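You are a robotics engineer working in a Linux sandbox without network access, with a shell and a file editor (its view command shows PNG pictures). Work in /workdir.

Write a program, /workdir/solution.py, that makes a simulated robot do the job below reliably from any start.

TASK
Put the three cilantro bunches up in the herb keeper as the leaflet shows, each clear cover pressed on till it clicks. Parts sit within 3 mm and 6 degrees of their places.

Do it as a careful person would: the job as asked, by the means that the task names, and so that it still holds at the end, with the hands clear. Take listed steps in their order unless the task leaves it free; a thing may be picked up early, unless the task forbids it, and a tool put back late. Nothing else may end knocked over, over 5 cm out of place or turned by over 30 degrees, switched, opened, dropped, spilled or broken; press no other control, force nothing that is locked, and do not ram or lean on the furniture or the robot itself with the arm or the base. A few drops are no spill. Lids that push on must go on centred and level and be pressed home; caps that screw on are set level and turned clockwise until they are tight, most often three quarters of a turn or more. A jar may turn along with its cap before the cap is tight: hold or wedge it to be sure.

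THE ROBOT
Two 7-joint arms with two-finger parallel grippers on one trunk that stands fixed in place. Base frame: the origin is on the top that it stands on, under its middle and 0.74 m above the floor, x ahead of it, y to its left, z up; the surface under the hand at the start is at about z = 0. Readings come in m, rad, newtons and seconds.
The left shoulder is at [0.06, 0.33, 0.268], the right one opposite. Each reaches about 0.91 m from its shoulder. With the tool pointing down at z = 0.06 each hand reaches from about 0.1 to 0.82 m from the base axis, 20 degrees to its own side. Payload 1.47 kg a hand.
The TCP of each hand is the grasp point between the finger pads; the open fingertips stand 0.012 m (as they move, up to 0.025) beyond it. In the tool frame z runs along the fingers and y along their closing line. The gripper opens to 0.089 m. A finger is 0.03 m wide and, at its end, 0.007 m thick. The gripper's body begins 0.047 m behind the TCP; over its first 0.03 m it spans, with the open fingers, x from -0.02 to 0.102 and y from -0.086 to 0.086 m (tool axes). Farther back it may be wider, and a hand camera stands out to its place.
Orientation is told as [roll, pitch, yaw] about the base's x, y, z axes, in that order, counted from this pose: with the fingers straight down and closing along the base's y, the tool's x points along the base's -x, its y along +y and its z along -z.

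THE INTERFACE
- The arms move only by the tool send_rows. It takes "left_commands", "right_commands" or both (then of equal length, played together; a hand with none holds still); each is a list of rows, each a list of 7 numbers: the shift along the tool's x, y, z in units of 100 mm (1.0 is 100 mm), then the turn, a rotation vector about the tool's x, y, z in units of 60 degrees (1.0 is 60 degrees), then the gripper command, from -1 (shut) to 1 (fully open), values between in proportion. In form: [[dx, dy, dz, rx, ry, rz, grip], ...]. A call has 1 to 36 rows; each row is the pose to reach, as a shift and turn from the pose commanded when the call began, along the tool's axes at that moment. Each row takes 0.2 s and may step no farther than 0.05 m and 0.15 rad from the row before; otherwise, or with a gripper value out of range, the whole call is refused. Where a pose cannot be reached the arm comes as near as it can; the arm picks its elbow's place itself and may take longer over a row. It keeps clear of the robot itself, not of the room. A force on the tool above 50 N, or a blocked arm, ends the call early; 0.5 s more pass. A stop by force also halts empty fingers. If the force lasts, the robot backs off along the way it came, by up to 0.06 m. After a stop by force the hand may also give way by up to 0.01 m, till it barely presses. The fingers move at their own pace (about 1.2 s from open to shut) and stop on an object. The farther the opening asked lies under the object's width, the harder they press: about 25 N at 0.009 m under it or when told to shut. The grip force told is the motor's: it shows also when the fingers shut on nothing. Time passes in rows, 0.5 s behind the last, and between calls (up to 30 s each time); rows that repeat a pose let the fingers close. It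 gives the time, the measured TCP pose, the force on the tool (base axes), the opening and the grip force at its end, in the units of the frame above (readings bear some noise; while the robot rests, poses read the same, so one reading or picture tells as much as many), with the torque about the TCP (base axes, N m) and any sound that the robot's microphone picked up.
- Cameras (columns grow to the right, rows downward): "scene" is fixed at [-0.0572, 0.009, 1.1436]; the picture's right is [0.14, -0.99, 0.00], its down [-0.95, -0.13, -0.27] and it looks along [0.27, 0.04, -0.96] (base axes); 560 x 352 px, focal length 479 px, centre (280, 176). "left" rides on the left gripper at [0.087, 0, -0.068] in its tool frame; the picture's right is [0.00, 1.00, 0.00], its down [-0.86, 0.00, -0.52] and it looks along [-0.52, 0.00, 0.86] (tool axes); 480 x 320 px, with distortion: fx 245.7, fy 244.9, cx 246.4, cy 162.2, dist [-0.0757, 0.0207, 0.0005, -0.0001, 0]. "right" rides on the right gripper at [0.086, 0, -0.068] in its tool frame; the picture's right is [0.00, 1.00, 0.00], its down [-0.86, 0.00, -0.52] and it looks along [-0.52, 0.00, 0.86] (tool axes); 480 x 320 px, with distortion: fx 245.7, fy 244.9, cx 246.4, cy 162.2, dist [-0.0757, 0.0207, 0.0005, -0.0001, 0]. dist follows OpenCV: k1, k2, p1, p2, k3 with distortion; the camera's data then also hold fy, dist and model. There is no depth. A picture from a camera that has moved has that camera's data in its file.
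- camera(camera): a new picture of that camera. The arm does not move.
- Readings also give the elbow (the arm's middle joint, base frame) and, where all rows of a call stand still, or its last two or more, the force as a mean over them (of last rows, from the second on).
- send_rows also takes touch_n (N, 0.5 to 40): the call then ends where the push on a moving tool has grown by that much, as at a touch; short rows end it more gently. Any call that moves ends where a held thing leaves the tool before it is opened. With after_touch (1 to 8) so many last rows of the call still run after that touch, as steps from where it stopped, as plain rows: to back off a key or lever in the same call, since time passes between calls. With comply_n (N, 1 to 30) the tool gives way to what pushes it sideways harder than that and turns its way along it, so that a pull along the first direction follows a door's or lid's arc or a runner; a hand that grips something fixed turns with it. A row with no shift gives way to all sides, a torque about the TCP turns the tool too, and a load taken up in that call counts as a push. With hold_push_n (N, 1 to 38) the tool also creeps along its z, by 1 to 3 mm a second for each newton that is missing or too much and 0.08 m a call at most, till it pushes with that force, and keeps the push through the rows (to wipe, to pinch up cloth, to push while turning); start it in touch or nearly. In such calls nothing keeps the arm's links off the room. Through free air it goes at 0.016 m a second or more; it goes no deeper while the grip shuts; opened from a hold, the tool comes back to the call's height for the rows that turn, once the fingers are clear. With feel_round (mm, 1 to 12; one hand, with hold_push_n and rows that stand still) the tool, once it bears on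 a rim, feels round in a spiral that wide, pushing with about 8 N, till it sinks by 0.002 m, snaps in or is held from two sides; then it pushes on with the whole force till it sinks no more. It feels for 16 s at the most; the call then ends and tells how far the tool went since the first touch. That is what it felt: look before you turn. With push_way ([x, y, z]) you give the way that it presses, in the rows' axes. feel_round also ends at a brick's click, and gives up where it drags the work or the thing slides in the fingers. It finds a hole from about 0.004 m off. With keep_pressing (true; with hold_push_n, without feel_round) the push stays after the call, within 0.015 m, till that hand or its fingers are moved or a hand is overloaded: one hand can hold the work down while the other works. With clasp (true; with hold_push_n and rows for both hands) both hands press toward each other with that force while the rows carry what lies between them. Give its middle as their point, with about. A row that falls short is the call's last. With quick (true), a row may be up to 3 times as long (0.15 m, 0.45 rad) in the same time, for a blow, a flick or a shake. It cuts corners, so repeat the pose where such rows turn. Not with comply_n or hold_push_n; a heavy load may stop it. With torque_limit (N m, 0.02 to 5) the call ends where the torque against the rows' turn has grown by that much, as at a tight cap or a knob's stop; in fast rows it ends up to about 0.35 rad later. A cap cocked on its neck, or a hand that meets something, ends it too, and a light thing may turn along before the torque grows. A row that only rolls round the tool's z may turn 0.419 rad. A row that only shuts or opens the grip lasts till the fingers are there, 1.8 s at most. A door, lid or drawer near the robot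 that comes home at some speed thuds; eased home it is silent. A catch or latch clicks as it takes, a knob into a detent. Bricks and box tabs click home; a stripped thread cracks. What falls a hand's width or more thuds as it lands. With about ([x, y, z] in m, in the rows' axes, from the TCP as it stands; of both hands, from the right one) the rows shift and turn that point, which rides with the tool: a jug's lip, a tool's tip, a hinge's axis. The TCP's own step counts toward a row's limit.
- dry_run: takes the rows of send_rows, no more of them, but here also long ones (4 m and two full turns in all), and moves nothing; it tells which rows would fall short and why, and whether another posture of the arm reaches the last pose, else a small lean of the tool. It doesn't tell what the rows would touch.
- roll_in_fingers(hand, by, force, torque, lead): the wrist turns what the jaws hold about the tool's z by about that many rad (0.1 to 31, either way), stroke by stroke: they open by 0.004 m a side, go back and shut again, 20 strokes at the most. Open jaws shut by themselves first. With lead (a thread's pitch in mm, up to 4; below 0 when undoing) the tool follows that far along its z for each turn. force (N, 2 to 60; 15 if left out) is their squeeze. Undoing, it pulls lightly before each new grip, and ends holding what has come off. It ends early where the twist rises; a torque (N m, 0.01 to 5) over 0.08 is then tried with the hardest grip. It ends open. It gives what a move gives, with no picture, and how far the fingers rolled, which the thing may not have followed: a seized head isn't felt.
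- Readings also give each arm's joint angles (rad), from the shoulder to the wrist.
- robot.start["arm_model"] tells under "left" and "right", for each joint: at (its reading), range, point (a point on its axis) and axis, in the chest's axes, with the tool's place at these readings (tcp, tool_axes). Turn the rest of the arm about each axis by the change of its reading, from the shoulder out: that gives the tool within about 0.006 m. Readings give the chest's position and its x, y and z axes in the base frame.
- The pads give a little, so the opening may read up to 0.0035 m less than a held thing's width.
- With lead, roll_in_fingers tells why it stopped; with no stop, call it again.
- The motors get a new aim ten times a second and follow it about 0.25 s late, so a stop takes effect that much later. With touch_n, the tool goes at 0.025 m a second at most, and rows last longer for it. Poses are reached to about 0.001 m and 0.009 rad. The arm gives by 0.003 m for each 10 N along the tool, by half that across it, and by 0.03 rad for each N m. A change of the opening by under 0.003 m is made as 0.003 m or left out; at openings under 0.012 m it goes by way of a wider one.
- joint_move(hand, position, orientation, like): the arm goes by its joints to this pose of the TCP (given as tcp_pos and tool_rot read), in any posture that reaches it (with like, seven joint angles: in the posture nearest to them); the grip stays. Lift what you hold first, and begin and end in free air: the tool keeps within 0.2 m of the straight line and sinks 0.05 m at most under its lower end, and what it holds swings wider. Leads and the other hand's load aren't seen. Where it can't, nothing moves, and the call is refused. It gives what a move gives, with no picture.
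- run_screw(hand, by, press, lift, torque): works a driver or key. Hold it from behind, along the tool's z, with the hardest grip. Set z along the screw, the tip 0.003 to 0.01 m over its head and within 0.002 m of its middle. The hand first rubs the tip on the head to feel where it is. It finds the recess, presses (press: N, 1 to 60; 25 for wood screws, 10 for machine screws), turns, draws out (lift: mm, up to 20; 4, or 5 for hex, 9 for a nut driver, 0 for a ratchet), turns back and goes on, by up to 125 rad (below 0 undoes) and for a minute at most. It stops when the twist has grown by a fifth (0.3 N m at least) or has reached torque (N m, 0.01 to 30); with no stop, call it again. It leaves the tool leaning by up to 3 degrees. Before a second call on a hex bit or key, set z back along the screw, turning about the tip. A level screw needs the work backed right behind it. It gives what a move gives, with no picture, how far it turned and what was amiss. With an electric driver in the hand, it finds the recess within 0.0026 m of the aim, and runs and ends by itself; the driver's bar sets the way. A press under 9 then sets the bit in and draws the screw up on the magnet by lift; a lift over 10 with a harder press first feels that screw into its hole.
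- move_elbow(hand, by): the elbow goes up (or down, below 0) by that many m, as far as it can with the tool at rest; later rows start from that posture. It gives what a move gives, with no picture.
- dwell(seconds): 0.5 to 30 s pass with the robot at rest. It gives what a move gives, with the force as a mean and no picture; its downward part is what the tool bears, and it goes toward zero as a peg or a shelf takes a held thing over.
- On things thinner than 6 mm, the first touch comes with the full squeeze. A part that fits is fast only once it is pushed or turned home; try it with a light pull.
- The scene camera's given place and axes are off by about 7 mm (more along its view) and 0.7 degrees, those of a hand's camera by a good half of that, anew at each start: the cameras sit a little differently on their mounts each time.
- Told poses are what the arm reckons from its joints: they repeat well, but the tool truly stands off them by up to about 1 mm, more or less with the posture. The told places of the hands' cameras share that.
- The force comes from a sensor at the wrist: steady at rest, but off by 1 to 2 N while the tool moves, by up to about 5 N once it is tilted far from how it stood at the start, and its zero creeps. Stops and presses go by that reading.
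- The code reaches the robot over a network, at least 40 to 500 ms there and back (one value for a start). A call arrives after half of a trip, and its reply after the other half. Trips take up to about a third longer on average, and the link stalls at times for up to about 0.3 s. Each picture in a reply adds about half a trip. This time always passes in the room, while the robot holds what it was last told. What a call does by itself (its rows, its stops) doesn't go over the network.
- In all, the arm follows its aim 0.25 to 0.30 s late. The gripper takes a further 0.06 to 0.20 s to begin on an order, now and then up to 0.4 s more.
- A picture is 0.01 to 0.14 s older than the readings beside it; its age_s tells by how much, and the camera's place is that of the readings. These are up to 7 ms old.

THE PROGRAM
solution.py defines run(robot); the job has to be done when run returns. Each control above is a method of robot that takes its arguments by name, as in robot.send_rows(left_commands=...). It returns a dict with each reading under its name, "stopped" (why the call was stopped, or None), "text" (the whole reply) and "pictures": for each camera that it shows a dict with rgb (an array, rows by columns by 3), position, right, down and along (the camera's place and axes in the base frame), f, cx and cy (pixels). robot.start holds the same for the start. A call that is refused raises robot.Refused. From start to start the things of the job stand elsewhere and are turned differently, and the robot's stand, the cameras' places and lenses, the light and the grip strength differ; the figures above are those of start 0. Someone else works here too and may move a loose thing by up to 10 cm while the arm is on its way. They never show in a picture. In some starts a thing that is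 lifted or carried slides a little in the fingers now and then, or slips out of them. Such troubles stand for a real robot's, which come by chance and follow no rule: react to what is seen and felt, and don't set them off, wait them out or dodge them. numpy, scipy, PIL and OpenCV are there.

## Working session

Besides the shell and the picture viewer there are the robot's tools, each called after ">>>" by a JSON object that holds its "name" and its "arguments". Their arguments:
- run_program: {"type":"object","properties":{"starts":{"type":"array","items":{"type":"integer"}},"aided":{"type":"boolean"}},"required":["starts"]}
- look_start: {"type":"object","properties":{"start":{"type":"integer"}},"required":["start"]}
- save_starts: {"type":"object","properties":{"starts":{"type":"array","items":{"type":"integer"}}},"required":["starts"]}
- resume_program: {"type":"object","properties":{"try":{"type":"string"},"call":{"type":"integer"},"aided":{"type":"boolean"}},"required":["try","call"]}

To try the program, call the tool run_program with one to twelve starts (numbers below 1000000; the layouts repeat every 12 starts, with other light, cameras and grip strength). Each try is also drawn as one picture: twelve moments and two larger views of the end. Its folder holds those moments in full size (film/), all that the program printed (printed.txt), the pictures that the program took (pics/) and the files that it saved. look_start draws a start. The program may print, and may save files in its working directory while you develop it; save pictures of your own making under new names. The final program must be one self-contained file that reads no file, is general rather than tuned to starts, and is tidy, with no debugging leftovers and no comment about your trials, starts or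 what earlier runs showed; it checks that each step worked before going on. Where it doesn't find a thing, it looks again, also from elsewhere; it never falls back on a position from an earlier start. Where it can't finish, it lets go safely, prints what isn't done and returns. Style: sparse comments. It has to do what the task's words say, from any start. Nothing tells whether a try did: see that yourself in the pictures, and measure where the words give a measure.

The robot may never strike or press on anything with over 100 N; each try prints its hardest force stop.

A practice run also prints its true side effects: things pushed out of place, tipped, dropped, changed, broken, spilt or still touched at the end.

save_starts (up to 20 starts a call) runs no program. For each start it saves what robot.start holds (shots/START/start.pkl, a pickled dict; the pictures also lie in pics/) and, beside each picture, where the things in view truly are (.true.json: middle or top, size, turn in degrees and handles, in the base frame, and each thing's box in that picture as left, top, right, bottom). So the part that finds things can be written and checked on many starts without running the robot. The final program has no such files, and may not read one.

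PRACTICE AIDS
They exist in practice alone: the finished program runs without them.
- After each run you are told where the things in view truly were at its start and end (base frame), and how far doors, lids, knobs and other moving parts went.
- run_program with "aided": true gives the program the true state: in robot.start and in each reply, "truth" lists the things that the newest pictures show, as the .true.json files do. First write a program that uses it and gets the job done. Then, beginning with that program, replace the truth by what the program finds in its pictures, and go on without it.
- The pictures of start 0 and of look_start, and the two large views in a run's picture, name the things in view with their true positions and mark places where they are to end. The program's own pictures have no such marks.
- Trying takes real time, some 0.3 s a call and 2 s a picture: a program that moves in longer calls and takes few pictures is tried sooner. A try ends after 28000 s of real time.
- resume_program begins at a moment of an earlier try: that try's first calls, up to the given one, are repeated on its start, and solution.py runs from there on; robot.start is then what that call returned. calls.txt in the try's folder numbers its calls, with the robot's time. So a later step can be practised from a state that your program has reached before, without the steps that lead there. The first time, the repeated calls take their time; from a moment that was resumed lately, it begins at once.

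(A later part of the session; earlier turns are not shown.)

```bash
cd /workdir; sed -n 1,290p src/i_job.py
```

```text
# ---------------------------------------------------------------- the job

class Job:
    def __init__(self, robot):
        self.robot = robot
        self.left, self.right = self.arms = [Arm(robot, side) for side in SIDES]
        self.scene = Scene(np.array(robot.start["pictures"]["scene"]["position"]))
        self.round, self.doubted, self.unfound = 0, None, 0
        self.tries = dict.fromkeys(KINDS, 0)

    def other(self, arm):
        return self.right if arm is self.left else self.left

    def obstacles(self, arm, without=None):
        return self.scene.solids(without) + [self.other(arm).body()]

    # ------------------------------------------------------------ moving through the air

    def find_way(self, arm, postures, far):
        """A free way above the loose parts to one of the postures: straight, with a small detour or, if far, any.

        If it can be, a load is kept over the near part of the table, where it stays within reach should it drop."""
        obstacles, balls = self.obstacles(arm), arm.balls(fine=True)
        searches = [(), (0.25, 0.4, 0.6), (0.4, 0.9, 1.3)][:2 + far]
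        for spreads, close in [(s, True) for s in searches if arm.grip] + [(s, False) for s in searches]:
            for q in postures[:4]:
                ends = [tool_points(*pose, balls) for pose in ((arm.p, arm.R), tool_pose(arm.side, q))]
                floor = min(CLUTTER_TOP, (np.array(ends)[..., 2] - balls[:, 3]).min()) - 0.024
                front = max(0.56, np.max(ends, (0, 1))[0] + 0.04)
                fences = [self.scene.wall(0.03)] + close * [Box((front + 1, 0, 0), np.eye(3), (1, 2, 2))]
                space = Space(arm.side, obstacles + [table(floor)], balls, fences)
                way = space.route(arm.q, q, spreads)
                if way:
                    log("way", spreads, close, len(way))
                    return space, way
        return None, []

    def travel(self, arm, postures, far=True):
        """Takes the arm to one of these postures, and plans anew if it gets off the way; returns whether it did."""
        for _ in range(3):
            space, way = self.find_way(arm, postures, far)
            if not way:
                break
            if all(space.passable(arm.q, q, 0.012) and arm.joint_line(q) for q in way):
                log("travel", arm.side, len(way), "miss", np.abs(arm.q - way[-1]).max(), "t", arm.reply["time_s"])
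                return True
            log("off the way", arm.side, len(way))
        if len(postures):
            log("no way", arm.side, len(postures))
        return False

    def travel_to_any(self, arm, poses, margin=0.025, also=(), far=False, fuss=0.3):
        postures = np.vstack([all_postures(arm.side, p, R, 30) for p, R in poses])
        gap = Space(arm.side, self.obstacles(arm) + [table(CLUTTER_TOP - 0.03), *also], arm.balls()).gap(postures)
        cost = norm(postures - arm.q) + 3 * tightness(gap, 0.06) + fuss * awkwardness(postures)
        order = np.argsort(cost)
        return self.travel(arm, postures[order[gap[order] > margin]][::5], far)

    def hover(self, arm, place, **options):
        """Takes the hand to a place with the fingers straight down; returns whether it could."""
        return self.travel_to_any(arm, [(place, R @ DOWN) for R in rot_z(ROLLS[::3])], far=True, **options)

    def park(self, arm):
        place = np.array([0.27, 0.34 * arm.outward, 0.42])
        if norm(arm.p - place) > 0.03:
            self.hover(arm, place, margin=0.035, fuss=0.8)
        if arm.asked < FULL_OPENING - 0.003 and not arm.grip:
            arm.set_opening(FULL_OPENING)

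    def point_camera(self, arm, eye, target, downs=range(0, 360, 30), needed=False):
        """Aims the camera so that the target shows clear of the fingers; downs are headings for the picture's foot."""
        for far in (False, True)[:1 + needed]:
            for lift in (0.0, 0.05, 0.1):
                poses = [arm.lens.tool_pose(eye + lift * Z, target, down) for down in heading(np.radians(downs))]
                if self.travel_to_any(arm, poses, far=far):
                    return True
        return False

    # ------------------------------------------------------------ looking

    def view(self, arm, focus):
        """A view from the arm's camera, without what the arms hide of things that are as far off as the focus."""
        view, other = View(arm.picture(), arm.lens).hide_fingers(arm.opening), self.other(arm)
        hand = hand_balls(other.opening, True)
        hand = np.c_[tool_points(other.p, other.R, hand), hand[:, 3] + 0.001]
        view.hide_balls(np.vstack([arm.links()[LINK_FRAME < 5], other.links(), hand]), norm(focus - view.eye) + 0.03)
        return view

    def find_base(self, arm):
        """Looks down on the table's middle, then on other spots, till the keeper base shows; returns that picture."""
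        for spot in np.array([(0.35, 0, 0), (0.3, 0.15 * arm.outward, 0), (0.3, -0.15 * arm.outward, 0), (0.5, 0, 0)]):
            if self.point_camera(arm, spot + [-0.08, 0, 0.52], spot, (-20, 0, 20, 160, 180, 200), needed=True):
                picture = arm.picture()
                view = View(picture, arm.lens)
                pose, match = find_keeper(view, spot, (0.16, 0.24), np.radians(np.arange(-90, 90, 4)))
                log("keeper", pose, match)
                if match > 0.72:
                    self.scene.keeper = Keeper(pose)
                    arm.lens.white = self.scene.keeper.white([view])
                    return picture
        raise Trouble("the keeper base was not found")

    def first_look(self):
        """Finds the base, the leaflet and the table's sides from high above."""
        for arm in self.arms:
            arm.move(np.r_[arm.p[:2], max(arm.p[2], 0.38)])
        views = []
        for arm in self.arms[::-1]:
            self.park(self.other(arm))
            views.append(View(self.find_base(arm), arm.lens).hide_fingers(arm.opening))
            spot = np.array([0.42, 0.36 * arm.outward, 0])
            if self.point_camera(arm, np.array([0.3, 0.28 * arm.outward, 0.52]), spot, needed=True):
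                views.append(self.view(arm, spot))
        self.scene.measure_room(views, 0.02)

    def calibrate(self, arm):
        """Fits the arm's camera to the empty base, seen from all round; returns those views."""
        keeper = self.scene.keeper
        self.park(self.other(arm))
        for shift in np.array([(0, 0, 0), (-0.03, 0, 0.02), (0.02, 0, -0.01)]):
            pictures = []
            for x, y, z, down in ((-0.09, 0, 0.22, 0), (0, 0.09, 0.23, -90), (0, -0.09, 0.23, 90), (0.04, 0, 0.32, 0)):
                eye, downs = keeper.centre + shift + [x, y * arm.outward, z], down * arm.outward + np.arange(-30, 31, 15)
                if self.point_camera(arm, eye, keeper.centre + BASE_TOP * Z, downs, needed=len(pictures) < 2):
                    pictures.append(arm.picture())
            if len(pictures) > 1:
                keeper.pose = find_keeper(View(pictures[0], arm.lens), keeper.pose, (0.12, 0.12),
                                          keeper.pose[2] + np.radians(np.arange(-20, 21, 2)))[0]
                if calibrate(keeper, arm.lens, pictures):
                    return [View(picture, arm.lens).hide_fingers(arm.opening) for picture in pictures]
        raise Trouble("the keeper base was not seen clearly")

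    def arms_for(self, point):
        """Both arms, the one that is better placed for a point first."""
        return self.arms if point[1] > self.scene.keeper.pose[1] + 0.02 else self.arms[::-1]

    def look_around(self, spot, height=0.28):
        """Views of a spot on the table from three sides, other ones each time."""
        spot = np.clip(spot, (0.1, self.scene.edges[1], 0), (0.75, self.scene.edges[0], 0.1))
        arm, other = self.arms_for(spot)
        self.park(other)
        self.round += 1
        views = []
        for way in heading(np.radians(np.array([0, 120, 240]) + 50 * self.round)):
            eye = spot * [1, 1, 0] + 0.11 * way + height * Z
            eye[1] = np.clip(eye[1], self.scene.edges[1] + 0.1, self.scene.edges[0] - 0.06)
            if self.point_camera(arm, eye, spot):
                views.append(self.view(arm, spot))
        return views

    def survey(self, arm):
        y = self.scene.edges[arm is self.right] - 0.2 * arm.outward
        x = self.scene.keeper.pose[0]
        return [view for dx in (-0.1, 0.1) for view in self.look_around(np.array([x + dx, y, 0.02]), 0.32)]

    def get_to_know(self):
        self.first_look()
        views = [view for arm in self.arms for view in self.calibrate(arm) + self.survey(arm)]
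        self.scene.lost_at = self.scene.keeper.centre
        self.scene.measure_room(views, 0.004)
        self.scene.measure_boards(views)
        self.scene.update(views)

    def search(self, near):
        """Looks over the table, from near outward, for the parts that went missing since the last search."""
        left, right = self.scene.edges
        spots = grid([0.14, 0.36, 0.58, 0.74], np.linspace(right + 0.13, left - 0.13, 4), [0.02])
        for spot in [near * [1, 1, 0] + 0.02 * Z, *spots[np.argsort(norm(spots - near))]]:
            if self.scene.missing(*KINDS) > self.unfound:
                self.scene.update(self.look_around(spot))
        self.unfound = self.scene.missing(*KINDS)

    def look_closely(self, kind):
        """Makes sure of the parts that may have moved, and of those of a kind that were seen poorly or from afar."""
        for _ in range(3):
            vague = [part for part in self.scene.loose if not part.views or part.kind is kind and (
                part.met < kind.least_met or sum(norm(view.eye - part.centre) < 0.36 for view in part.views) < 2)]
            if not vague:
                return
            together = [part.centre for part in vague if norm(part.centre - vague[0].centre) < 0.2]
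            self.scene.update(self.look_around(np.mean(together, 0)))
            self.search(self.scene.lost_at)

    def review_keeper(self):
        scene = self.scene
        views = self.look_around(scene.keeper.centre + 0.07 * Z, 0.3)
        if len(views) < 2:
            return
        empty = scene.open_slots(CUP)
        if scene.keeper.refit(views, empty)[1] < 0.25:
            pose = find_keeper(views[0], scene.keeper.pose, (0.12, 0.12), np.radians(np.arange(-40, 41, 3)))[0]
            keeper, met = Keeper(pose).refit(views, empty, (8, 6, 4, 3, 2, 1.5), 0.01)
            scene.keeper = keeper if met > 0.35 else scene.keeper
        scene.update(views)
        for slot, kinds in enumerate(scene.slots):
            following = KINDS[len(kinds):3][:1]
            if scene.missing(*following) > 0 and scene.is_seated(*following, slot, views):
                kinds.extend(following)
            elif kinds and not scene.is_seated(kinds[-1], slot, views):
                self.press_home(self.right if slot else self.left, slot)
        log("slots", [len(kinds) for kinds in scene.slots])

    # ------------------------------------------------------------ taking a part

    def slot_put(self, arm, grip, slot, without=None):
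        kind = grip.held.kind
        goal = self.scene.goal(kind, slot)
        goal.centre[2] += grip.drop(self.scene.top(slot))
        depth = self.scene.top(slot) - goal.at(kind.low)[2]
        put = Put(arm, self.obstacles(arm, without), goal, grip, depth + 0.045)
        if depth < 0.005:  # it would be let go before it is in
            put.costs[:] = np.inf
        return put

    def plan_to_slot(self, arm, part, slot, without, limit=6.0):
        self.park(self.other(arm))
        return plan_transfer(arm, part, self.obstacles(arm, without),
                             lambda grip: self.slot_put(arm, grip, slot, without), limit)

    def choose(self, kind):
        """The arm, loose part and slot that are easiest to bring together, with the plan for it."""
        usual = self.left if kind in (CUP, HOLDER) else self.right
        for arm in (usual, self.other(usual)):
            for slot in self.scene.open_slots(kind)[::-arm.outward]:
                best = None
                for part in self.scene.loose_parts(kind):
                    plan = self.plan_to_slot(arm, part, slot, part, best[3][0] - 0.3 if best else 6.0)
                    best = (arm, part, slot, plan) if plan else best
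                if best:
                    return best
        return None

    def take(self, arm, part, grip, pick):
        kind = part.kind
        log("take", arm.side, kind.name, part.centre, part.axis, "grip", grip.held.centre, grip.held.axis, "costs",
            grip.cost, pick.cost, "R", pick.R[:, 2], pick.R[:, 0])
        if arm.opening < pick.opening:
            arm.set_opening(pick.opening)
        if not self.travel(arm, pick.postures):
            arm.snags.append((pick.p, pick.R))
            raise Trouble(f"there is no way to the {kind.name}", part.centre)
        arm.set_opening(pick.opening)
        view = self.view(arm, part.centre)
        seen = confirm(part, [view], spread=(.003, .003, .003, .05, .05))
        if seen and seen.matches(part, 0.006, 0.15):
            seen = fit_part(part, [view] + part.views[:4], (3,))
        elif self.doubted is not None and norm(self.doubted - part.centre) < 0.004:
            seen = part
        else:
            self.doubted = part.centre
            raise Trouble(f"the {kind.name} is not where it was", part.centre)
        report_part("before", seen)
        p, R = grip.nearest_pose(seen, pick.R)
        arm.move(p - 0.04 * R[:, 2], R, step=0.005, touch_n=4) or arm.creep(p)
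        log("at part", (arm.p - p) * 1000, arm.force)
        if norm(arm.p - p) > 0.004 or not arm.shut_on(grip):
            arm.snags.append((p, R))
            arm.move(pick.start, pick.R, step=0.015)
            raise Trouble(f"the {kind.name} could not be gripped", part.centre)
        self.scene.remove(part)
        if arm.move(p + pick.end - pick.p, R, step=0.012):
            raise Trouble(f"the {kind.name} could not be lifted", part.centre)
        log("lifted", arm.opening, arm.squeeze, arm.force)

    # ------------------------------------------------------------ laying a part down

    def resting_places(self, arm, part):
        return self.scene.resting_places(part, np.array([0.38, self.scene.keeper.pose[1] + 0.2 * arm.outward, 0]))

    def lay_down(self, arm, places):
        """Leaves the held part at the first of these places that can be reached, or else there as it comes."""
        places = list(places)
        for place in places:
            put = Put(arm, self.obstacles(arm), place, arm.grip, 0.11).best()
            if put and self.travel(arm, put.postures):
                log("lay down", place.centre, place.axis)
                arm.move(put.p + 0.03 * Z, put.R, step=0.005, touch_n=4) or arm.creep(put.p - 0.012 * Z)
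                arm.let_go(put)
                self.scene.loose.append(place)
                return
        if not any(self.hover(arm, place.middle() + 0.25 * Z) for place in places[:6]):
            self.park(arm)
        start = arm.p
        arm.creep(start * [1, 1, 0])
        arm.grip = None
        arm.set_opening(FULL_OPENING)
        arm.move(start)
        raise Trouble("a part was set down as it came", start)

    def shift(self, part, places, suits=lambda arm, place: True):
```

```bash
cd /workdir; sed -n 290,540p src/i_job.py; cat dev_tail.py
```

```text
    def shift(self, part, places, suits=lambda arm, place: True):
        """Moves a loose part to the first of the places(arm) that suits; returns whether there was a way to."""
        for arm in self.arms_for(part.centre):
            self.park(self.other(arm))
            obstacles = self.obstacles(arm, part)
            for place in places(arm):
                plan = plan_transfer(arm, part, obstacles, lambda grip: Put(arm, obstacles, place, grip, 0.11))
                if plan and suits(arm, place):
                    self.take(arm, part, *plan[1:3])
                    self.lay_down(arm, [place, *self.resting_places(arm, part)])
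                    return True
        return False

    def make_reachable(self, kind):
        """Moves a part that can't be put up from where it lies, or else one that hems it in, to an open place."""
        parts, slot = self.scene.loose_parts(kind), self.scene.open_slots(kind)[0]
        around = [other for other in self.scene.loose if other not in parts
                  and any(clearance(other.rods(), part.skin(), 0.0) < 0.05 for part in parts)]
        for part in parts + around:
            if self.shift(part, lambda arm: self.resting_places(arm, part),
                          lambda arm, place: part in around or self.plan_to_slot(arm, place, slot, part)):
                return
        self.tries[kind] += 3
        raise Trouble(f"no {kind.name} can be reached", parts[0].centre)

    def secure_cover(self):
        """Stands up the cover that would roll off the table most easily when the herb board is jogged."""
        self.look_closely(COVER)
        cover = min(self.scene.loose_parts(COVER), key=self.scene.roll_to_edge, default=None)
        log("runs", [self.scene.roll_to_edge(part) for part in self.scene.loose_parts(COVER)])
        if cover and self.scene.roll_to_edge(cover) < 0.055:
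            self.shift(cover, lambda arm: sorted(self.resting_places(arm, cover),
                                                 key=lambda place: (place.can_roll(), round(abs(place.axis[1])))))

    # ------------------------------------------------------------ putting a part up

    def post_watcher(self, arm, put):
        """Brings the other arm's camera to where it sees the held part from the side; False if it can't."""
        watcher, held = self.other(arm), arm.grip.part(arm.p, arm.R)
        end = held.at(held.kind.low)
        down = follow(arm.side, arm.q, put.p, put.R)
        postures = [q for q in (down, follow(arm.side, down, put.end, put.R)) if np.isfinite(q).all()]
        ways = directions([50, 65], 14)
        hand, links = hand_balls(arm.opening), arm.links()
        blocking = [Balls(tool_points(arm.p, arm.R, hand), hand[:, 3]), Balls(links[:, :3], links[:, 3])]
        beside = [part for part in self.scene.put_up() if norm((part.centre - end)[:2]) > 0.04]
        blocking += self.scene.fixtures() + [rod for part in beside for rod in part.rods()]
        greens = [rod for part in beside if part.kind is BUNCH for rod in part.rods()]
        marks = [end, end - 0.075 * Z] if held.kind is COVER else [end + 0.01 * Z]
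        rays = ways[:, None] * np.linspace(0.03, 0.28, 18)[:, None]
        sight = clearance(blocking, np.hstack([mark + rays for mark in marks]), 0.0)
        behind = clearance(greens, marks[-1] - rays, 0.0)
        across = np.abs(unit(ways * [1, 1, 0]) @ arm.R[:, 1])
        cost = 1 - across + tightness(sight, 0.025) + 0.3 * tightness(np.maximum(behind, 0), 0.02) + 0.3 * ways[:, 2]
        cost += 0.15 * norm(end + 0.25 * ways - watcher.p)
        target = end - min(0.05, (end[2] - BASE_TOP) / 2) * Z
        for i in np.argsort(cost)[:24]:
            for distance in (0.23, 0.29):
                poses = [watcher.lens.tool_pose(end + distance * ways[i], target, down)
                         for down in heading(ROLLS[::3]) @ frame_about(ways[i]).T]
                if sight[i] > 0 and self.travel_to_any(watcher, poses, also=[arm.body(q) for q in postures]):
                    log("watcher", ways[i], distance, "across", across[i], "sight", sight[i], "behind", behind[i])
                    return True
        log("no watcher")
        return False

    def insert(self, arm, slot, put, views):
        """Lowers the held part into its slot; returns whether it got there."""
        scene, kind = self.scene, arm.grip.held.kind
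        keeper, met = scene.keeper.refit(views, scene.open_slots(CUP))
        if met < 0.1 and len(views) > 1:
            raise Trouble("the keeper base is not where it was")
        goal = scene.goal(kind, slot, Keeper((keeper.pose + scene.keeper.pose) / 2) if met > 0.3 else None)
        goal.centre[2] += arm.grip.drop(scene.top(slot))
        p, R = arm.grip.nearest_pose(goal, put.R)
        rim = p + (scene.top(slot) - goal.at(kind.low)[2]) * Z
        aside = np.zeros(3)
        if kind is COVER:
            bunch = leaning_bunch(scene.goal(BUNCH, slot), views)
            report_part("leaning", bunch)
            aside = (bunch.at(BUNCH.high - 0.012) - goal.centre) * [1, 1, 0]
        if arm.move(rim + aside + 0.008 * Z, R, step=0.005, touch_n=4):
            return False
        if kind is COVER and (arm.creep(rim + aside - 0.02 * Z) > 0.004 or arm.creep(rim - 0.055 * Z) > 0.004):
            log("on leaves", (arm.p - rim) * 1000)
            return False
        short = arm.creep(p - (0.0 if kind is BUNCH else 0.002) * Z)
        log("down", (arm.p - p) * 1000, arm.force)
        for reach in {CUP: (4,), HOLDER: (4,), BUNCH: (), COVER: (5, 9)}[kind]:
            if short > 0.007:
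                arm.push_down(8, rows=3, feel_round=reach)
                short = arm.creep(np.r_[arm.p[:2], p[2] - 0.002]) if arm.p[2] > p[2] else 0
                log("down again", (arm.p - p) * 1000, arm.force)
        return short < (0.012 if kind is BUNCH else 0.007)

    def measure_grip(self, arm, lookers):
        """Finds how the part sits in the fingers; returns the views, and whether it sits about as was thought."""
        guess = arm.grip.part(arm.p, arm.R)
        views = [self.view(looker, guess.centre) for looker in lookers]
        seen = held_part(guess, views) or guess
        arm.grip = Grip(Part(seen.kind, (seen.centre - arm.p) @ arm.R, seen.axis @ arm.R), arm.grip.width)
        log("hold", (seen.centre - guess.centre) * 1000, np.degrees(angle_between(seen.axis, guess.axis)))
        report_part("held", seen)
        return views, seen.matches(guess, 0.006, 0.1)

    def put_up(self, arm, slot, put):
        scene, kind, watcher = self.scene, arm.grip.held.kind, self.other(arm)
        for attempt in range(5):
            self.park(watcher)
            put = self.slot_put(arm, arm.grip, slot).best() if attempt else put
            if not put:
                raise Trouble(f"there is no way to the keeper with the {kind.name}")
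            if not self.travel(arm, put.postures):
                arm.snags.append((put.p, put.R))
                continue
            log("put", slot, put.cost, put.R[:, 2], put.R[:, 0])
            lookers = [arm, watcher] if self.post_watcher(arm, put) else [arm]
            views, as_planned = self.measure_grip(arm, lookers)
            if as_planned:
                if self.insert(arm, slot, put, views):
                    break
                arm.snags.append((put.p, put.R))
                arm.move(np.r_[arm.p[:2], put.start[2]], step=0.01)
        else:
            raise Trouble(f"the {kind.name} does not go into its place")
        if kind is COVER and (arm.push_down(13) or arm.push_down(20)):
            scene.clicked.add(slot)
        scene.slots[slot].append(kind)
        arm.let_go(put)
        arm.snags.clear()
        goal = scene.goal(kind, slot)
        if kind is COVER:
            seated = slot in scene.clicked
        else:
            seated = scene.is_seated(kind, slot, [self.view(looker, goal.centre) for looker in lookers])
        if not seated and not self.press_home(arm, slot):
            raise Trouble(f"the {kind.name} is not in its place", goal.centre)

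    def press_home(self, arm, slot):
        """Presses a slot's top part home with the fingertips; if it isn't felt to be there, strikes it off the slot."""
        kind, seated = self.scene.slots[slot][-1], False
        if kind in RIM_OPENING:
            self.park(self.other(arm))
            top = self.scene.goal(kind, slot).at(kind.high) + finger_tip(RIM_OPENING[kind]) * Z
            above = top + (0.06 if kind is COVER else 0.08) * Z
            if not self.hover(arm, above):
                raise Trouble(f"there is no way to the top of the {kind.name}")
            arm.set_opening(RIM_OPENING[kind])
            arm.move(top + 0.025 * Z, step=0.005, touch_n=4) or arm.creep(top - 0.007 * Z)
            log("top", kind.name, (arm.p - top) * 1000)
            seated = slot in self.scene.clicked and abs(arm.p[2] - top[2]) < 0.003
            if not seated and -0.004 < arm.p[2] - top[2] < 0.015:
                if any(arm.push_down(force) for force in ((13, 22, 34) if kind is COVER else (10,))):
                    self.scene.clicked.add(slot)
                seated = arm.p[2] - top[2] < (0.006 if kind is COVER else 0.002)
                log("pressed", (arm.p - top) * 1000)
            arm.move(above, step=0.015)
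        if not seated:
            self.scene.slots[slot].pop()
            self.scene.clicked.discard(slot)
        return seated

    # ------------------------------------------------------------ the whole

    def bring(self, kind):
        self.look_closely(kind)
        if not self.scene.loose_parts(kind):
            self.tries[kind] += 3
            self.unfound = 0
            raise Trouble(f"no {kind.name} is in sight", self.scene.lost_at)
        choice = self.choose(kind)
        if not choice:
            return self.make_reachable(kind)
        arm, part, slot, (_, grip, pick, put) = choice
        self.take(arm, part, grip, pick)
        self.put_up(arm, slot, put)

    def empty_hands(self):
        for arm in self.arms:
            arm.read(self.robot.dwell(seconds=0.5))
            if arm.grip:
                self.park(self.other(arm))
                self.lay_down(arm, self.resting_places(arm, arm.grip.held))

    def recover(self, trouble):
        """Empties the hands and finds out anew where things are."""
        self.empty_hands()
        near = self.scene.keeper.centre if trouble.near is None else trouble.near
        at_keeper = self.scene.keeper.box().distance(near * [1, 1, 0]) < 0.01
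        if not at_keeper:
            self.scene.update(self.look_around(near))
        if at_keeper or self.scene.missing(*KINDS) > self.unfound:
            self.review_keeper()
        self.search(near)

    def attempt(self, step, *arguments):
        """Runs a step, and after trouble gets back to a known state."""
        for _ in range(5):
            try:
                return step(*arguments)
            except Trouble as trouble:
                log("TROUBLE", trouble, trouble.near)
                step, arguments = self.recover, [trouble]
        raise arguments[0]

    def put_all_up(self):
        while kind := next((kind for kind in KINDS if self.scene.open_slots(kind) and self.tries[kind] < 12), None):
            if kind is BUNCH and not self.tries[kind]:
                self.attempt(self.secure_cover)
            self.tries[kind] += 1
            self.attempt(self.bring, kind)

    def work(self):
        self.get_to_know()
        self.attempt(self.search, self.scene.keeper.centre)
        self.put_all_up()
        self.attempt(self.review_keeper)
        self.put_all_up()

    def finish(self):
        """Leaves the hands empty and clear; returns what is not done."""
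        try:
            self.empty_hands()
            for arm in self.arms:
                self.park(arm)
        except Trouble as trouble:
            print("The hands could not be cleared:", trouble)
        slots = self.scene.slots
        return ([f"place {slot + 1} has no {KINDS[len(kinds)].name}" for slot, kinds in enumerate(slots) if COVER not in kinds]
                + [f"cover {slot + 1} did not click" for slot, kinds in enumerate(slots)
                   if COVER in kinds and slot not in self.scene.clicked])


def run(robot):
    job = Job(robot)
    try:
        job.work()
    except Trouble as trouble:
        print("Stopped:", trouble)
    undone = job.finish()
    print("Not done: " + "; ".join(undone) if undone else "Done: all three covers clicked.")


# dev
import pickle,traceback,time
LOGF=open('log.txt','w');SAVED=[];TRUTH=[None];T0=time.process_time()
NAMES={'cup':'keeper cup','stem holder':'stem holder','bunch':'cilantro bunch','cover':'clear cover'}
NT=[0];MAXTROUBLE=6;MAXTIME=2300
class Abort(Exception): pass
def log(*a):
    def f(x):
        if isinstance(x,np.ndarray): return np.round(x,4 if np.abs(x).max(initial=0)<1.0001 else 1).tolist()
        if isinstance(x,(float,np.floating)): return round(float(x),4)
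        if isinstance(x,str) and 'tcp_pos' in x: return '|'.join(l for l in x.split('\n') if not l.startswith(('left_','right_','chest','time_s')) and 'joints allow' not in l)
        return x
    print(*map(f,a),file=LOGF,flush=True)
    if a[0]=='TROUBLE':
        NT[0]+=1
        if NT[0]>MAXTROUBLE: raise Abort('troubles')
def report_part(tag,p):
    T=TRUTH[0]
    if not T: return
    m=p.at((p.kind.low+p.kind.high)/2);T=[t for t in T if t['name']==NAMES[p.kind.name]]
    if T:
        t=min(T,key=lambda t:norm(m-t['centre']));log('   TRUE',tag,p.kind.name,t['centre'],'tilt',t['tilt'],'est-true',np.round((m-t['centre'])*1000,1).tolist(),round(np.degrees(angle_between(p.axis,Z)),1))
def report(scene):
    log('loose',' '.join('%s(%d,%d,%d|%d|%.2f)'%(p.kind.name[:2],*np.round(p.centre*1000),round(np.degrees(angle_between(p.axis,Z))),p.met) for p in scene.loose),'cpu',round(time.process_time()-T0))
SNAPS=[]
def snap():
    j=JOB[0];c=j.scene
    SNAPS.append(dict(q={a.side:a.q for a in j.arms},keeper=c.keeper.pose,eye=c.scene_eye,edges=c.edges,easel=c.easel.pose,boards=[(b.centre,b.R,b.half) for b in c.boards+c.rails],
        loose=[(p.kind.name,p.centre,p.axis) for p in c.loose],slots=[[k.name for k in s] for s in c.slots]));log('  snap',len(SNAPS)-1)
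_choose=Job.choose
def _c(s,kind): snap();return _choose(s,kind)
Job.choose=_c
class Spy:
    def __init__(s,r): s.r=r;s.n=0;s.hard='';s.old={}
    def __getattr__(s,k):
        f=getattr(s.r,k)
        if k in('start','Refused'): return f
        def g(**a):
            r=f(**a);s.n+=1;CALLS[0]+=1
            if r.get('time_s',0)>MAXTIME: raise Abort('time')
            if r.get('truth'):
                TRUTH[0]=r['truth']['things'] if isinstance(r['truth'],dict) else r['truth']
                for t in TRUTH[0]:
                    c=np.array(t['centre']);old=s.old.get(t['name'],[])
                    if old and min(norm(c-o) for o in old)>.0015 and c[2]<.045 and k!='camera': log('  MOVED call',s.n,k,t['name'],c,t['tilt'])
                for t in TRUTH[0]: s.old.setdefault(t['name'],[]).append(np.array(t['centre'])) if not any(norm(np.array(t['centre'])-o)<.0015 for o in s.old.get(t['name'],[])) else 0
            if k=='camera':
                A=[x for x in JOB[0].arms if x.side==a['camera']]
                SAVED.append(dict(call=s.n,cam=a['camera'],pic=r['pictures'][a['camera']],truth=TRUTH[0],opening=A[0].opening if A else None,q={x.side:x.q for x in JOB[0].arms},openings={x.side:x.opening for x in JOB[0].arms}));log('  pic',len(SAVED)-1,'call',s.n)
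            for l in r.get('text','').split('\n'):
                if l.startswith('heard') or (l.startswith('hardest') and l!=s.hard): log('  NOTE call',s.n,l)
                if l.startswith('hardest'): s.hard=l
            if r.get('stopped') and 'as was asked' not in r['stopped']: log('  STOP call',s.n,k,r['stopped'],r['left_joint angles'],r['right_joint angles'])
            return r
        return g
JOB=[None];_init=Job.__init__;_run=run
def _i(s,robot): _init(s,robot);JOB[0]=s
Job.__init__=_i
import threading,os,faulthandler
def _dog():
    t=time.time();last=(0,t)
    while time.time()-t<3000 and time.time()-last[1]<420:
        time.sleep(5)
        if CALLS[0]!=last[0]: last=(CALLS[0],time.time())
    log('WATCHDOG');faulthandler.dump_traceback(LOGF);os._exit(3)
CALLS=[0];threading.Thread(target=_dog,daemon=True).start()
JS=[];_js=Arm.joint_step
def _j(s,q):
    q0=s.q.copy();t0=s.reply['time_s'];c0=time.process_time()
    try: _js(s,q)
    finally: JS.append((s.side,q0,q,s.q.copy(),s.reply['time_s'],c0,time.process_time()))
    if np.abs(s.q-q).max()>.25: log('  STRAY',q0,q,s.q)
Arm.joint_step=_j
def run(robot):
    try: _run(Spy(robot))
    except Exception: log(traceback.format_exc());print('EXC',traceback.format_exc().splitlines()[-1])
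    finally:
        import resource;j=JOB[0];log('end cpu',time.process_time()-T0,'MB',resource.getrusage(0).ru_maxrss//1024,'t',max(a.reply['time_s'] for a in j.arms))
        pickle.dump(dict(js=JS,shots=SAVED,snaps=SNAPS,lens={a.side:dict(a.lens.__dict__) for a in j.arms},start=robot.start['pictures'],keeper=j.scene.keeper and j.scene.keeper.pose),open('shots.pkl','wb'))
```

```bash
cd /workdir; cat src/d_view.py src/e_keeper.py
```

```text
# ---------------------------------------------------------------- pictures

def ramp(value, low, high):
    return np.clip((value - low) / (high - low), 0, 1).astype(np.float32)


def sample(image, uv):
    """Values of an image at any array of pixel places; 0 outside."""
    flat = uv.reshape(-1, 2).astype(np.float32)
    padded = np.zeros((len(flat) // 512 + 1, 512, 2), np.float32)
    padded.reshape(-1, 2)[:len(flat)] = flat
    values = cv2.remap(image, padded, None, cv2.INTER_LINEAR)
    return values.reshape((-1,) + image.shape[2:])[:len(flat)].reshape(uv.shape[:-1] + image.shape[2:])


def camera_pose(picture):
    axes = np.stack([picture["right"], picture["down"], picture["along"]], -1)
    return np.array(picture["position"], float), Rotation.from_matrix(axes).as_matrix()


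class Lens:
    """A camera's told place on the tool at p, R, with its errors (place, turn, focal length) and its white."""

    def __init__(self, picture, p=np.zeros(3), R=np.eye(3)):
        eye, axes = camera_pose(picture)
        self.at, self.axes = (eye - p) @ R, R.T @ axes
        self.fix, self.white = np.zeros(7), np.ones(3)

    def tool_pose(self, eye, target, down):
        """The tool pose that has the camera at eye and the target a little above the picture's middle."""
        along = unit(target - eye)
        right = unit(np.cross(down, along))
        R = np.stack([right, np.cross(along, right), along], -1) @ turn(-0.12 * X) @ self.axes.T
        return eye - R @ self.at, R


def colour_map(make):
    """A map of a view that is worked out when it is needed, and kept for the latest views only."""
    return property(lru_cache(maxsize=6)(make))


def disc(size):
    return cv2.getStructuringElement(cv2.MORPH_ELLIPSE, (size, size))


class View:
    """A picture with its camera, and maps of the colours that tell the things apart."""

    def __init__(self, picture, lens):
        self.told_eye, self.told_axes = camera_pose(picture)
        self.R = self.told_axes @ lens.axes.T
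        self.p = self.told_eye - self.R @ lens.at
        self.told_focal = np.array([picture["f"], picture.get("fy") or picture["f"]])
        self.centre = np.array([picture["cx"], picture["cy"]]) - 0.5
        self.dist = picture["dist"] if picture.get("dist") is not None else np.zeros(5)
        self.raw, self.white = picture["rgb"], np.float32(lens.white)
        self.open = np.zeros(self.raw.shape[:2], np.float32)
        self.open[2:-2, 2:-2] = 1
        self.set_lens(lens.fix)

    def set_lens(self, fix):
        self.eye = self.told_eye + self.told_axes @ fix[:3]
        self.axes = self.told_axes @ turn(fix[3:6])
        self.focal = self.told_focal * (1 + fix[6])

    @colour_map
    def rgb(self):
        rgb = np.float32(self.raw) / self.white
        return cv2.GaussianBlur(rgb * np.float32(90 / np.median(rgb[..., 1])), (0, 0), 0.6)

    @colour_map
    def logs(self):
        return cv2.split(np.log(cv2.GaussianBlur(np.float32(self.raw) / self.white, (0, 0), 0.7) + 3))

    @colour_map
    def greenness(self):
        return self.logs[1] - self.logs[0]

    @colour_map
    def blueness(self):
        return self.logs[2] - self.logs[0]

    @colour_map
    def warmth(self):
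        return self.logs[1] - self.logs[2]

    @colour_map
    def shade(self):
        return -2 * (self.logs[0] + self.logs[1])

    @colour_map
    def green(self):
        return ramp(self.greenness, -0.1, 0.2) * ramp(self.warmth, 0.05, 0.2)

    @colour_map
    def emerald(self):
        return self.green * ramp(self.blueness, -0.45, -0.15)

    @colour_map
    def leafy(self):
        return self.green * ramp(self.warmth, 0.45, 0.75)

    @colour_map
    def pale(self):
        return ramp(self.blueness, -0.42, -0.18) * (1 - ramp(self.greenness, 0.08, 0.2))

    @colour_map
    def ruddy(self):
        return ramp(-self.greenness, 0.2, 0.5)

    @colour_map
    def ring(self):
        leafy = cv2.dilate(self.green * ramp(self.warmth, 0.75, 0.95), np.ones((5, 5)))
        narrow = cv2.morphologyEx(self.greenness, cv2.MORPH_TOPHAT, disc(19))
        return ramp(narrow, 0.07, 0.4) * ramp(self.warmth, 0, 0.1) * (1 - leafy)

    @colour_map
    def band(self):
        return ramp(-self.greenness, 0.3, 0.7) * cv2.morphologyEx(self.green, cv2.MORPH_CLOSE, disc(19))

    @colour_map
    def dark_line(self):
        return ramp(cv2.morphologyEx(self.shade, cv2.MORPH_TOPHAT, disc(9)), 0.16, 0.64)

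    def project(self, points):
        local = (points - self.eye.astype(points.dtype)) @ self.axes.astype(points.dtype)
        depth = np.maximum(local[..., 2], 1e-3)
        x, y = np.clip(local[..., 0] / depth, -2, 2), np.clip(local[..., 1] / depth, -2, 2)
        k1, k2, p1, p2, k3 = self.dist
        r2 = x * x + y * y
        gain = 1 + r2 * (k1 + r2 * (k2 + r2 * k3))
        bent = np.stack([x * gain + 2 * p1 * x * y + p2 * (r2 + 2 * x * x),
                         y * gain + p1 * (r2 + 2 * y * y) + 2 * p2 * x * y], -1)
        return bent * self.focal + self.centre

    def sees(self, points):
        return sample(self.open, self.project(points)) > 0.99

    def paint(self, image, corners, value, grow=0):
        """Fills the part of an image that a convex body covers."""
        corners = corners[(corners - self.eye) @ self.axes[:, 2] > 0.005]
        if len(corners) > 2:
            hull = cv2.convexHull(np.round(self.project(corners)).astype(np.int32))
            cv2.fillConvexPoly(image, hull, value)
            if grow:
                cv2.polylines(image, [hull], True, value, 2 * grow)

    def hide_fingers(self, opening):
        for pieces in (((0, 0, .008), (.04, 0, .015)), ((.036, 0, .03), (.06, -.004, .05))):
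            corners = np.array([(x, opening / 2 + y, finger_tip(opening) - back)
                                for back, *ys in pieces for y in ys for x in (-.015, .015)])
            for mirror in (np.eye(3), MIRROR):
                self.paint(self.open, self.p + corners @ mirror @ self.R.T, 0, 1)
        return self

    def hide_balls(self, balls, distance):
        """Hides what those balls cover that are nearer than the distance."""
        for centre, radius in zip(balls[:, :3], balls[:, 3]):
            ray = centre - self.eye
            if 1.2 * radius < norm(ray) < distance and unit(ray) @ self.axes[:, 2] > 0.35:
                self.paint(self.open, centre + circle(radius, 0, 10)[0] @ frame_about(unit(ray)).T, 0)

    def normals(self, points, tangents):
        uv = self.project(points)
        run = self.project(points + 1e-4 * tangents) - uv
        return uv, unit(np.stack([run[..., 1], -run[..., 0]], -1))

    def find_edges(self, image, uv, normal, reach, signed):
        """Offset along the normal, and strength, of the best edge near each place."""
        offsets = np.arange(-reach - 1.5, reach + 1.6, 0.5)
        across = uv[:, None] + offsets[:, None] * normal[:, None]
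        aside = np.stack([-normal[:, 1], normal[:, 0]], -1)[:, None]
        strip = sum(sample(image, across + k * aside) for k in (-1, 0, 1)) / 3
        slope = (strip[:, :-3] - strip[:, 3:]) / 1.5
        slope = np.maximum(slope, 0) if signed else norm(slope) if slope.ndim == 3 else np.abs(slope)
        offsets = offsets[:-3] + 0.75
        peak = (slope[:, 1:-1] >= slope[:, :-2]) & (slope[:, 1:-1] >= slope[:, 2:])
        best = (slope[:, 1:-1] * peak * np.exp(-0.5 * (offsets[1:-1] / reach) ** 2)).argmax(1) + 1
        rows = np.arange(len(uv))
        before, top, after = (slope[rows, best + k] for k in (-1, 0, 1))
        nudge = np.clip((after - before) / np.maximum(2 * (2 * top - before - after), 1e-6), -1, 1)
        usable = peak[rows, best - 1] & (sample(self.open, across[:, [0, len(offsets) // 2, -1]]).min(1) > 0.99)
        return offsets[best] + 0.5 * nudge, top * usable


def fit_edges(model, x, spread, stages, prior=None):
    """Moves the parameters x till the model's edges lie on those of the pictures.

    model.edges(x, channel) lists (view, local points, local tangents); model.place(x, view, local) puts them in the
    base frame. A stage is (channel, reach in pixels). Returns x and the share of the edges that were met."""
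    x, prior, met = np.array(x, float), np.array(x if prior is None else prior, float), 0.0
    for channel, reach in stages:
        found, count = [], 0
        for view, points, tangents in model.edges(x, channel):
            world = model.place(x, view, points)
            uv, normal = view.normals(world, (model.place(x, view, points + 1e-3 * tangents) - world) * 1e3)
            shown = sample(view.open, uv) > 0.99
            count += shown.sum()
            if shown.any():
                offset, strength = view.find_edges(getattr(view, channel), uv[shown], normal[shown], reach,
                                                   signed=channel != "rgb")
                weight = np.minimum(strength / EDGE_STRENGTH[channel], 1) ** 2
                found.append((view, points[shown], normal[shown], uv[shown] + offset[:, None] * normal[shown], weight))
        if count < 12:
            return x, 0.0
        weight = np.concatenate([f[4] for f in found])

        def misses(x):
            return np.concatenate([((v.project(model.place(x, v, p)) - at) * n).sum(-1) for v, p, n, at, _ in found])

        miss = misses(x)
        J = np.stack([(misses(x + 0.01 * step) - miss) * 100 for step in np.diag(spread)], -1)
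        move, scale = np.zeros(len(x)), max(0.3 * reach, 0.45)
        for _ in range(5):
            w = weight / (1 + ((miss + J @ move) / scale) ** 2) / (2 * scale) ** 2
            move = np.linalg.solve(J.T * w @ J + np.eye(len(x)), -J.T @ (w * miss) - (x - prior) / spread)
        x = x + move * spread
        met = float((weight * np.exp(-0.5 * ((miss + J @ move) / 0.7) ** 2)).sum() / count)
    return x, met


EDGE_STRENGTH = {"rgb": 5.0, "green": 0.15, "emerald": 0.15, "pale": 0.12, "ring": 0.1, "greenness": 0.045,
                 "shade": 0.14}


def circle(radius, height, count):
    around = heading(np.linspace(0, 2 * np.pi, count, endpoint=False))
    return around * radius + height * Z, np.cross(Z, around)


def line(a, b, count):
    return np.linspace(a, b, count + 2)[1:-1], np.tile(unit(np.subtract(b, a)), (count, 1))


def joined(curves):
    return tuple(map(np.concatenate, zip(*curves)))


def grid(*ticks):
    return np.stack(np.meshgrid(*ticks, indexing="ij"), -1).reshape(-1, len(ticks))


def plan_view(view, image, xs, ys, height):
    """An image as seen from straight above on a level plane, and where the view shows that plane."""
    uv = view.project(grid(xs, ys, [height]).astype(np.float32).reshape(len(xs), len(ys), 3))
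    return sample(image, uv), sample(view.open, uv)


def probe(views, low, high, step, patterns):
    """How well each pattern fits the pictures at each place of a level grid.

    A pattern lists (colour map, points, weight). Returns the places and the scores, a row for each pattern."""
    pad = int(max(np.abs(points[:, :2]).max() for pattern in patterns for _, points, _ in pattern) / step) + 1
    xs, ys = (np.arange(low[k] - pad * step, high[k] + (pad + 0.5) * step, step) for k in (0, 1))
    layers, scores = {}, np.zeros((len(patterns), len(xs) - 2 * pad, len(ys) - 2 * pad), np.float32)
    maps = {channel: [getattr(view, channel) for view in views] for channel in {row[0] for row in sum(patterns, [])}}
    for score, pattern in zip(scores, patterns):
        for channel, points, weight in pattern:
            for i, j, k in np.round(points / step).astype(int):
                if (channel, k) not in layers:
                    plans = np.array([plan_view(*pair, xs, ys, k * step) for pair in zip(views, maps[channel])])
                    layers[channel, k] = plans.prod(1).sum(0) / (plans[:, 1].sum(0) + 0.4)
                score += layers[channel, k][pad + i:, pad + j:][:score.shape[0], :score.shape[1]] * weight / len(points)
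    return grid(xs[pad:-pad], ys[pad:-pad], [0.0]), scores.reshape(len(patterns), -1)


# ---------------------------------------------------------------- the keeper base

BASE_HALF = np.array([0.045, 0.13, 0.016])
BASE_TOP = 0.032
SOCKET_STEP = 0.085
SOCKET_RADIUS = 0.025


class Keeper:
    """The base, given by x, y and yaw."""

    def __init__(self, pose):
        self.pose = np.array(pose, float)

    @property
    def centre(self):
        return np.r_[self.pose[:2], 0.0]

    def socket(self, slot):
        return self.centre + rot_z(self.pose[2]) @ Y * SOCKET_STEP * (1 - slot)

    def box(self):
        return Box(self.centre + BASE_HALF[2] * Z, rot_z(self.pose[2]), BASE_HALF)

    def refit(self, views, empty_slots, reaches=(3, 2, 1.5), spread=0.0015):
        """The base as these views show it, and how well they do."""
        x, met = fit_edges(KeeperFit(views, slots=empty_slots), np.r_[self.pose, 0],
                           np.array([1, 1, 4, 1]) * spread, [("rgb", reach) for reach in reaches])
        log("base from here", (x - np.r_[self.pose, 0]) * 1000, met)
        return Keeper(x[:3]), met

    def white(self, views):
        spots = np.array([(i, j, BASE_TOP) for i in (-0.035, 0.035) for j in np.linspace(-0.11, 0.11, 12)])
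        spots = spots @ rot_z(self.pose[2]).T + self.centre
        colour = np.median(np.vstack([sample(v.raw, v.project(spots))[v.sees(spots)] for v in views]), 0)
        return colour / max(colour[1], 1)


class KeeperFit:
    """Edges of the base and of the open fingers. Parameters: the base's pose and z, then the camera's errors."""

    def __init__(self, views, finger_views=(), slots=range(3)):
        self.views, self.finger_views = list(views), list(finger_views)
        corners = np.array([(1, 1), (-1, 1), (-1, -1), (1, -1), (1, 1)]) * (BASE_HALF[:2] - 0.0003)
        corners = np.c_[corners, np.full(5, BASE_TOP)]
        rim, around = circle(SOCKET_RADIUS, BASE_TOP, 36)
        self.base = joined([line(a, b, int(norm(b - a) / 0.006)) for a, b in zip(corners, corners[1:])]
                           + [(rim + (1 - slot) * SOCKET_STEP * Y, around) for slot in slots])
        half = joined([line((-.0149, .0449, .008), (-.0149, .0449, -.021), 12),
                       line((-.013, .0449, .0105), (.013, .0449, .0105), 10),
                       line((.0147, .0455, .0105), (.0147, .0515, .0105), 4),
                       line((.0147, .0526, .009), (.0147, .0526, -.002), 5)])
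        self.fingers = joined([half, (half[0] @ MIRROR, half[1] @ MIRROR)])

    def edges(self, x, channel):
        return [(view, *self.base) for view in self.views] + [(view, *self.fingers) for view in self.finger_views]

    def place(self, x, view, local):
        if len(x) > 4:
            view.set_lens(x[4:])
        if view in self.finger_views:
            return view.p + local @ view.R.T
        return local @ rot_z(x[2]).T + [x[0], x[1], x[3]]


def calibrate(keeper, lens, pictures):
    """Fits the base's pose and a hand camera's errors to pictures of the empty base; returns whether that worked."""
    views = [View(picture, lens).hide_fingers(FULL_OPENING) for picture in pictures]
    model = KeeperFit(views, [View(picture, lens) for picture in pictures])
    spread = np.array([.02, .02, .05, 1e-5, .004, .004, .008, .008, .008, .008, .012])
    x, met = fit_edges(model, np.r_[keeper.pose, np.zeros(8)], spread,
                       [("rgb", reach) for reach in (8, 7, 6, 5, 4, 3, 2, 1.5, 1.5)])
    log("calibrate", x, met)
    if met < 0.55:
        return False
    keeper.pose = x[:3]
    for view in views:
        view.set_lens(x[4:])
    lens.fix, lens.white = x[4:], keeper.white(views)
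    return True


def find_keeper(view, near, reach, yaws):
    """The place of the base in one view, and how well it matched."""
    step, half = 0.004, 39
    xs, ys = (near[k] + np.arange(-reach[k] - half * step, reach[k] + (half + 1) * step, step) for k in (0, 1))
    plan = plan_view(view, np.ascontiguousarray(view.rgb[..., 2]), xs, ys, BASE_TOP)[0]
    ticks = np.arange(-half, half + 1) * step
    cells = grid(ticks, ticks, [0.0]).reshape(len(ticks), len(ticks), 3)
    best = (np.r_[near[:2], 0.0], 0.0)
    for yaw in yaws:
        local = np.abs(cells @ rot_z(yaw))
        outside = (local[..., :2] - BASE_HALF[:2]).max(-1)
        hole = np.hypot(local[..., 0], np.minimum(local[..., 1], np.abs(local[..., 1] - SOCKET_STEP))) < SOCKET_RADIUS
        model = cv2.GaussianBlur(np.float32((outside < 0) - 0.5 * hole), (0, 0), 0.8)
        match = cv2.matchTemplate(plan, model, cv2.TM_CCOEFF_NORMED, mask=np.float32(outside < 0.018))
        match = np.where(np.abs(match) <= 1, match, 0)
        i, j = np.unravel_index(match.argmax(), match.shape)
        if match[i, j] > best[1]:
            best = (np.array([xs[i + half], ys[j + half], yaw]), float(match[i, j]))
    return best


# ---------------------------------------------------------------- the room

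EASEL = np.array([0.098, 0.21, 0.265])  # half depth, half width, height
CUP_BOARD, HERB_BOARD = np.array([[0.105, 0.135, 0.01], [0.15, 0.13, 0.01]])
COUNTER_TOP = 0.16


class Sheet:
    """A flat quadrangle of known shape that stands on the table, found by a colour; its pose is x, y, yaw."""

    def __init__(self, views, corners, channel, y_range=(-0.55, 0.55)):
        self.views = views
        self.border = joined([line(a, b, 24) for a, b in zip(corners, np.roll(corners, -1, 0))])
        rim = self.border[0][::3][self.border[0][::3, 2] < 0.15]
        outward = 0.016 * unit(rim - corners.mean(0))
        inside, outside = rim - outward, np.maximum(rim + outward, [-1, -1, 0])
        yaws = np.radians(np.arange(-36, 37, 4))
        places, scores = probe(views, (0.15, y_range[0]), (0.8, y_range[1]), 0.01,
                               [[(channel, inside @ R.T, 1), (channel, outside @ R.T, -1)] for R in rot_z(yaws)])
        k, i = np.unravel_index(scores.argmax(), scores.shape)
        self.pose, self.met = fit_edges(self, np.r_[places[i, :2], yaws[k]], np.array([.02, .02, .1]),
                                        [("rgb", reach) for reach in (10, 8, 6, 4, 3)])

    def edges(self, x, channel):
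        return [(view, *self.border) for view in self.views]

    def place(self, x, view, local):
        return local @ rot_z(x[2]).T + [x[0], x[1], 0]


class Easel(Sheet):
    """The leaflet's stand, whose sloping printed side faces the robot; all room behind that is kept clear of."""

    def __init__(self, views, margin):
        super().__init__(views, np.array([(-1, -1, 0), (-1, 1, 0), (0, 1, 1), (0, -1, 1)]) * EASEL, "pale")
        self.margin = margin

    def distance(self, points):
        x, y, z = np.moveaxis((points - [*self.pose[:2], 0]) @ rot_z(self.pose[2]), -1, 0)
        slope = ((z - EASEL[2]) * EASEL[0] - x * EASEL[2]) / norm(EASEL[::2])
        return corner_distance(np.maximum(slope, z - EASEL[2] - 0.025), np.abs(y) - EASEL[1]) - self.margin


def find_board(views, half, y_range):
    board = Sheet(views, np.array([(-1, -1, 1), (-1, 1, 1), (1, 1, 1), (1, -1, 1)]) * half, "ruddy", y_range)
    log("board", board.pose, board.met)
    return Box([*board.pose[:2], 0], rot_z(board.pose[2]), half + [0.002, 0.002, 0])


def table_edge(views, outward):
    """The y at which the table's wood ends on one side."""
    xs, ys = np.arange(0.05, 0.7, 0.02), outward * np.arange(0.38, 0.75, 0.003)
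    rise = 0
    for view in views:
        pale, shown = plan_view(view, view.pale, xs, ys, 0)
        rise += ((pale[:, 4:] - pale[:, :-4]) * shown[:, 4:] * shown[:, :-4]).sum(0)
    return ys[rise.argmax() + 2]
```

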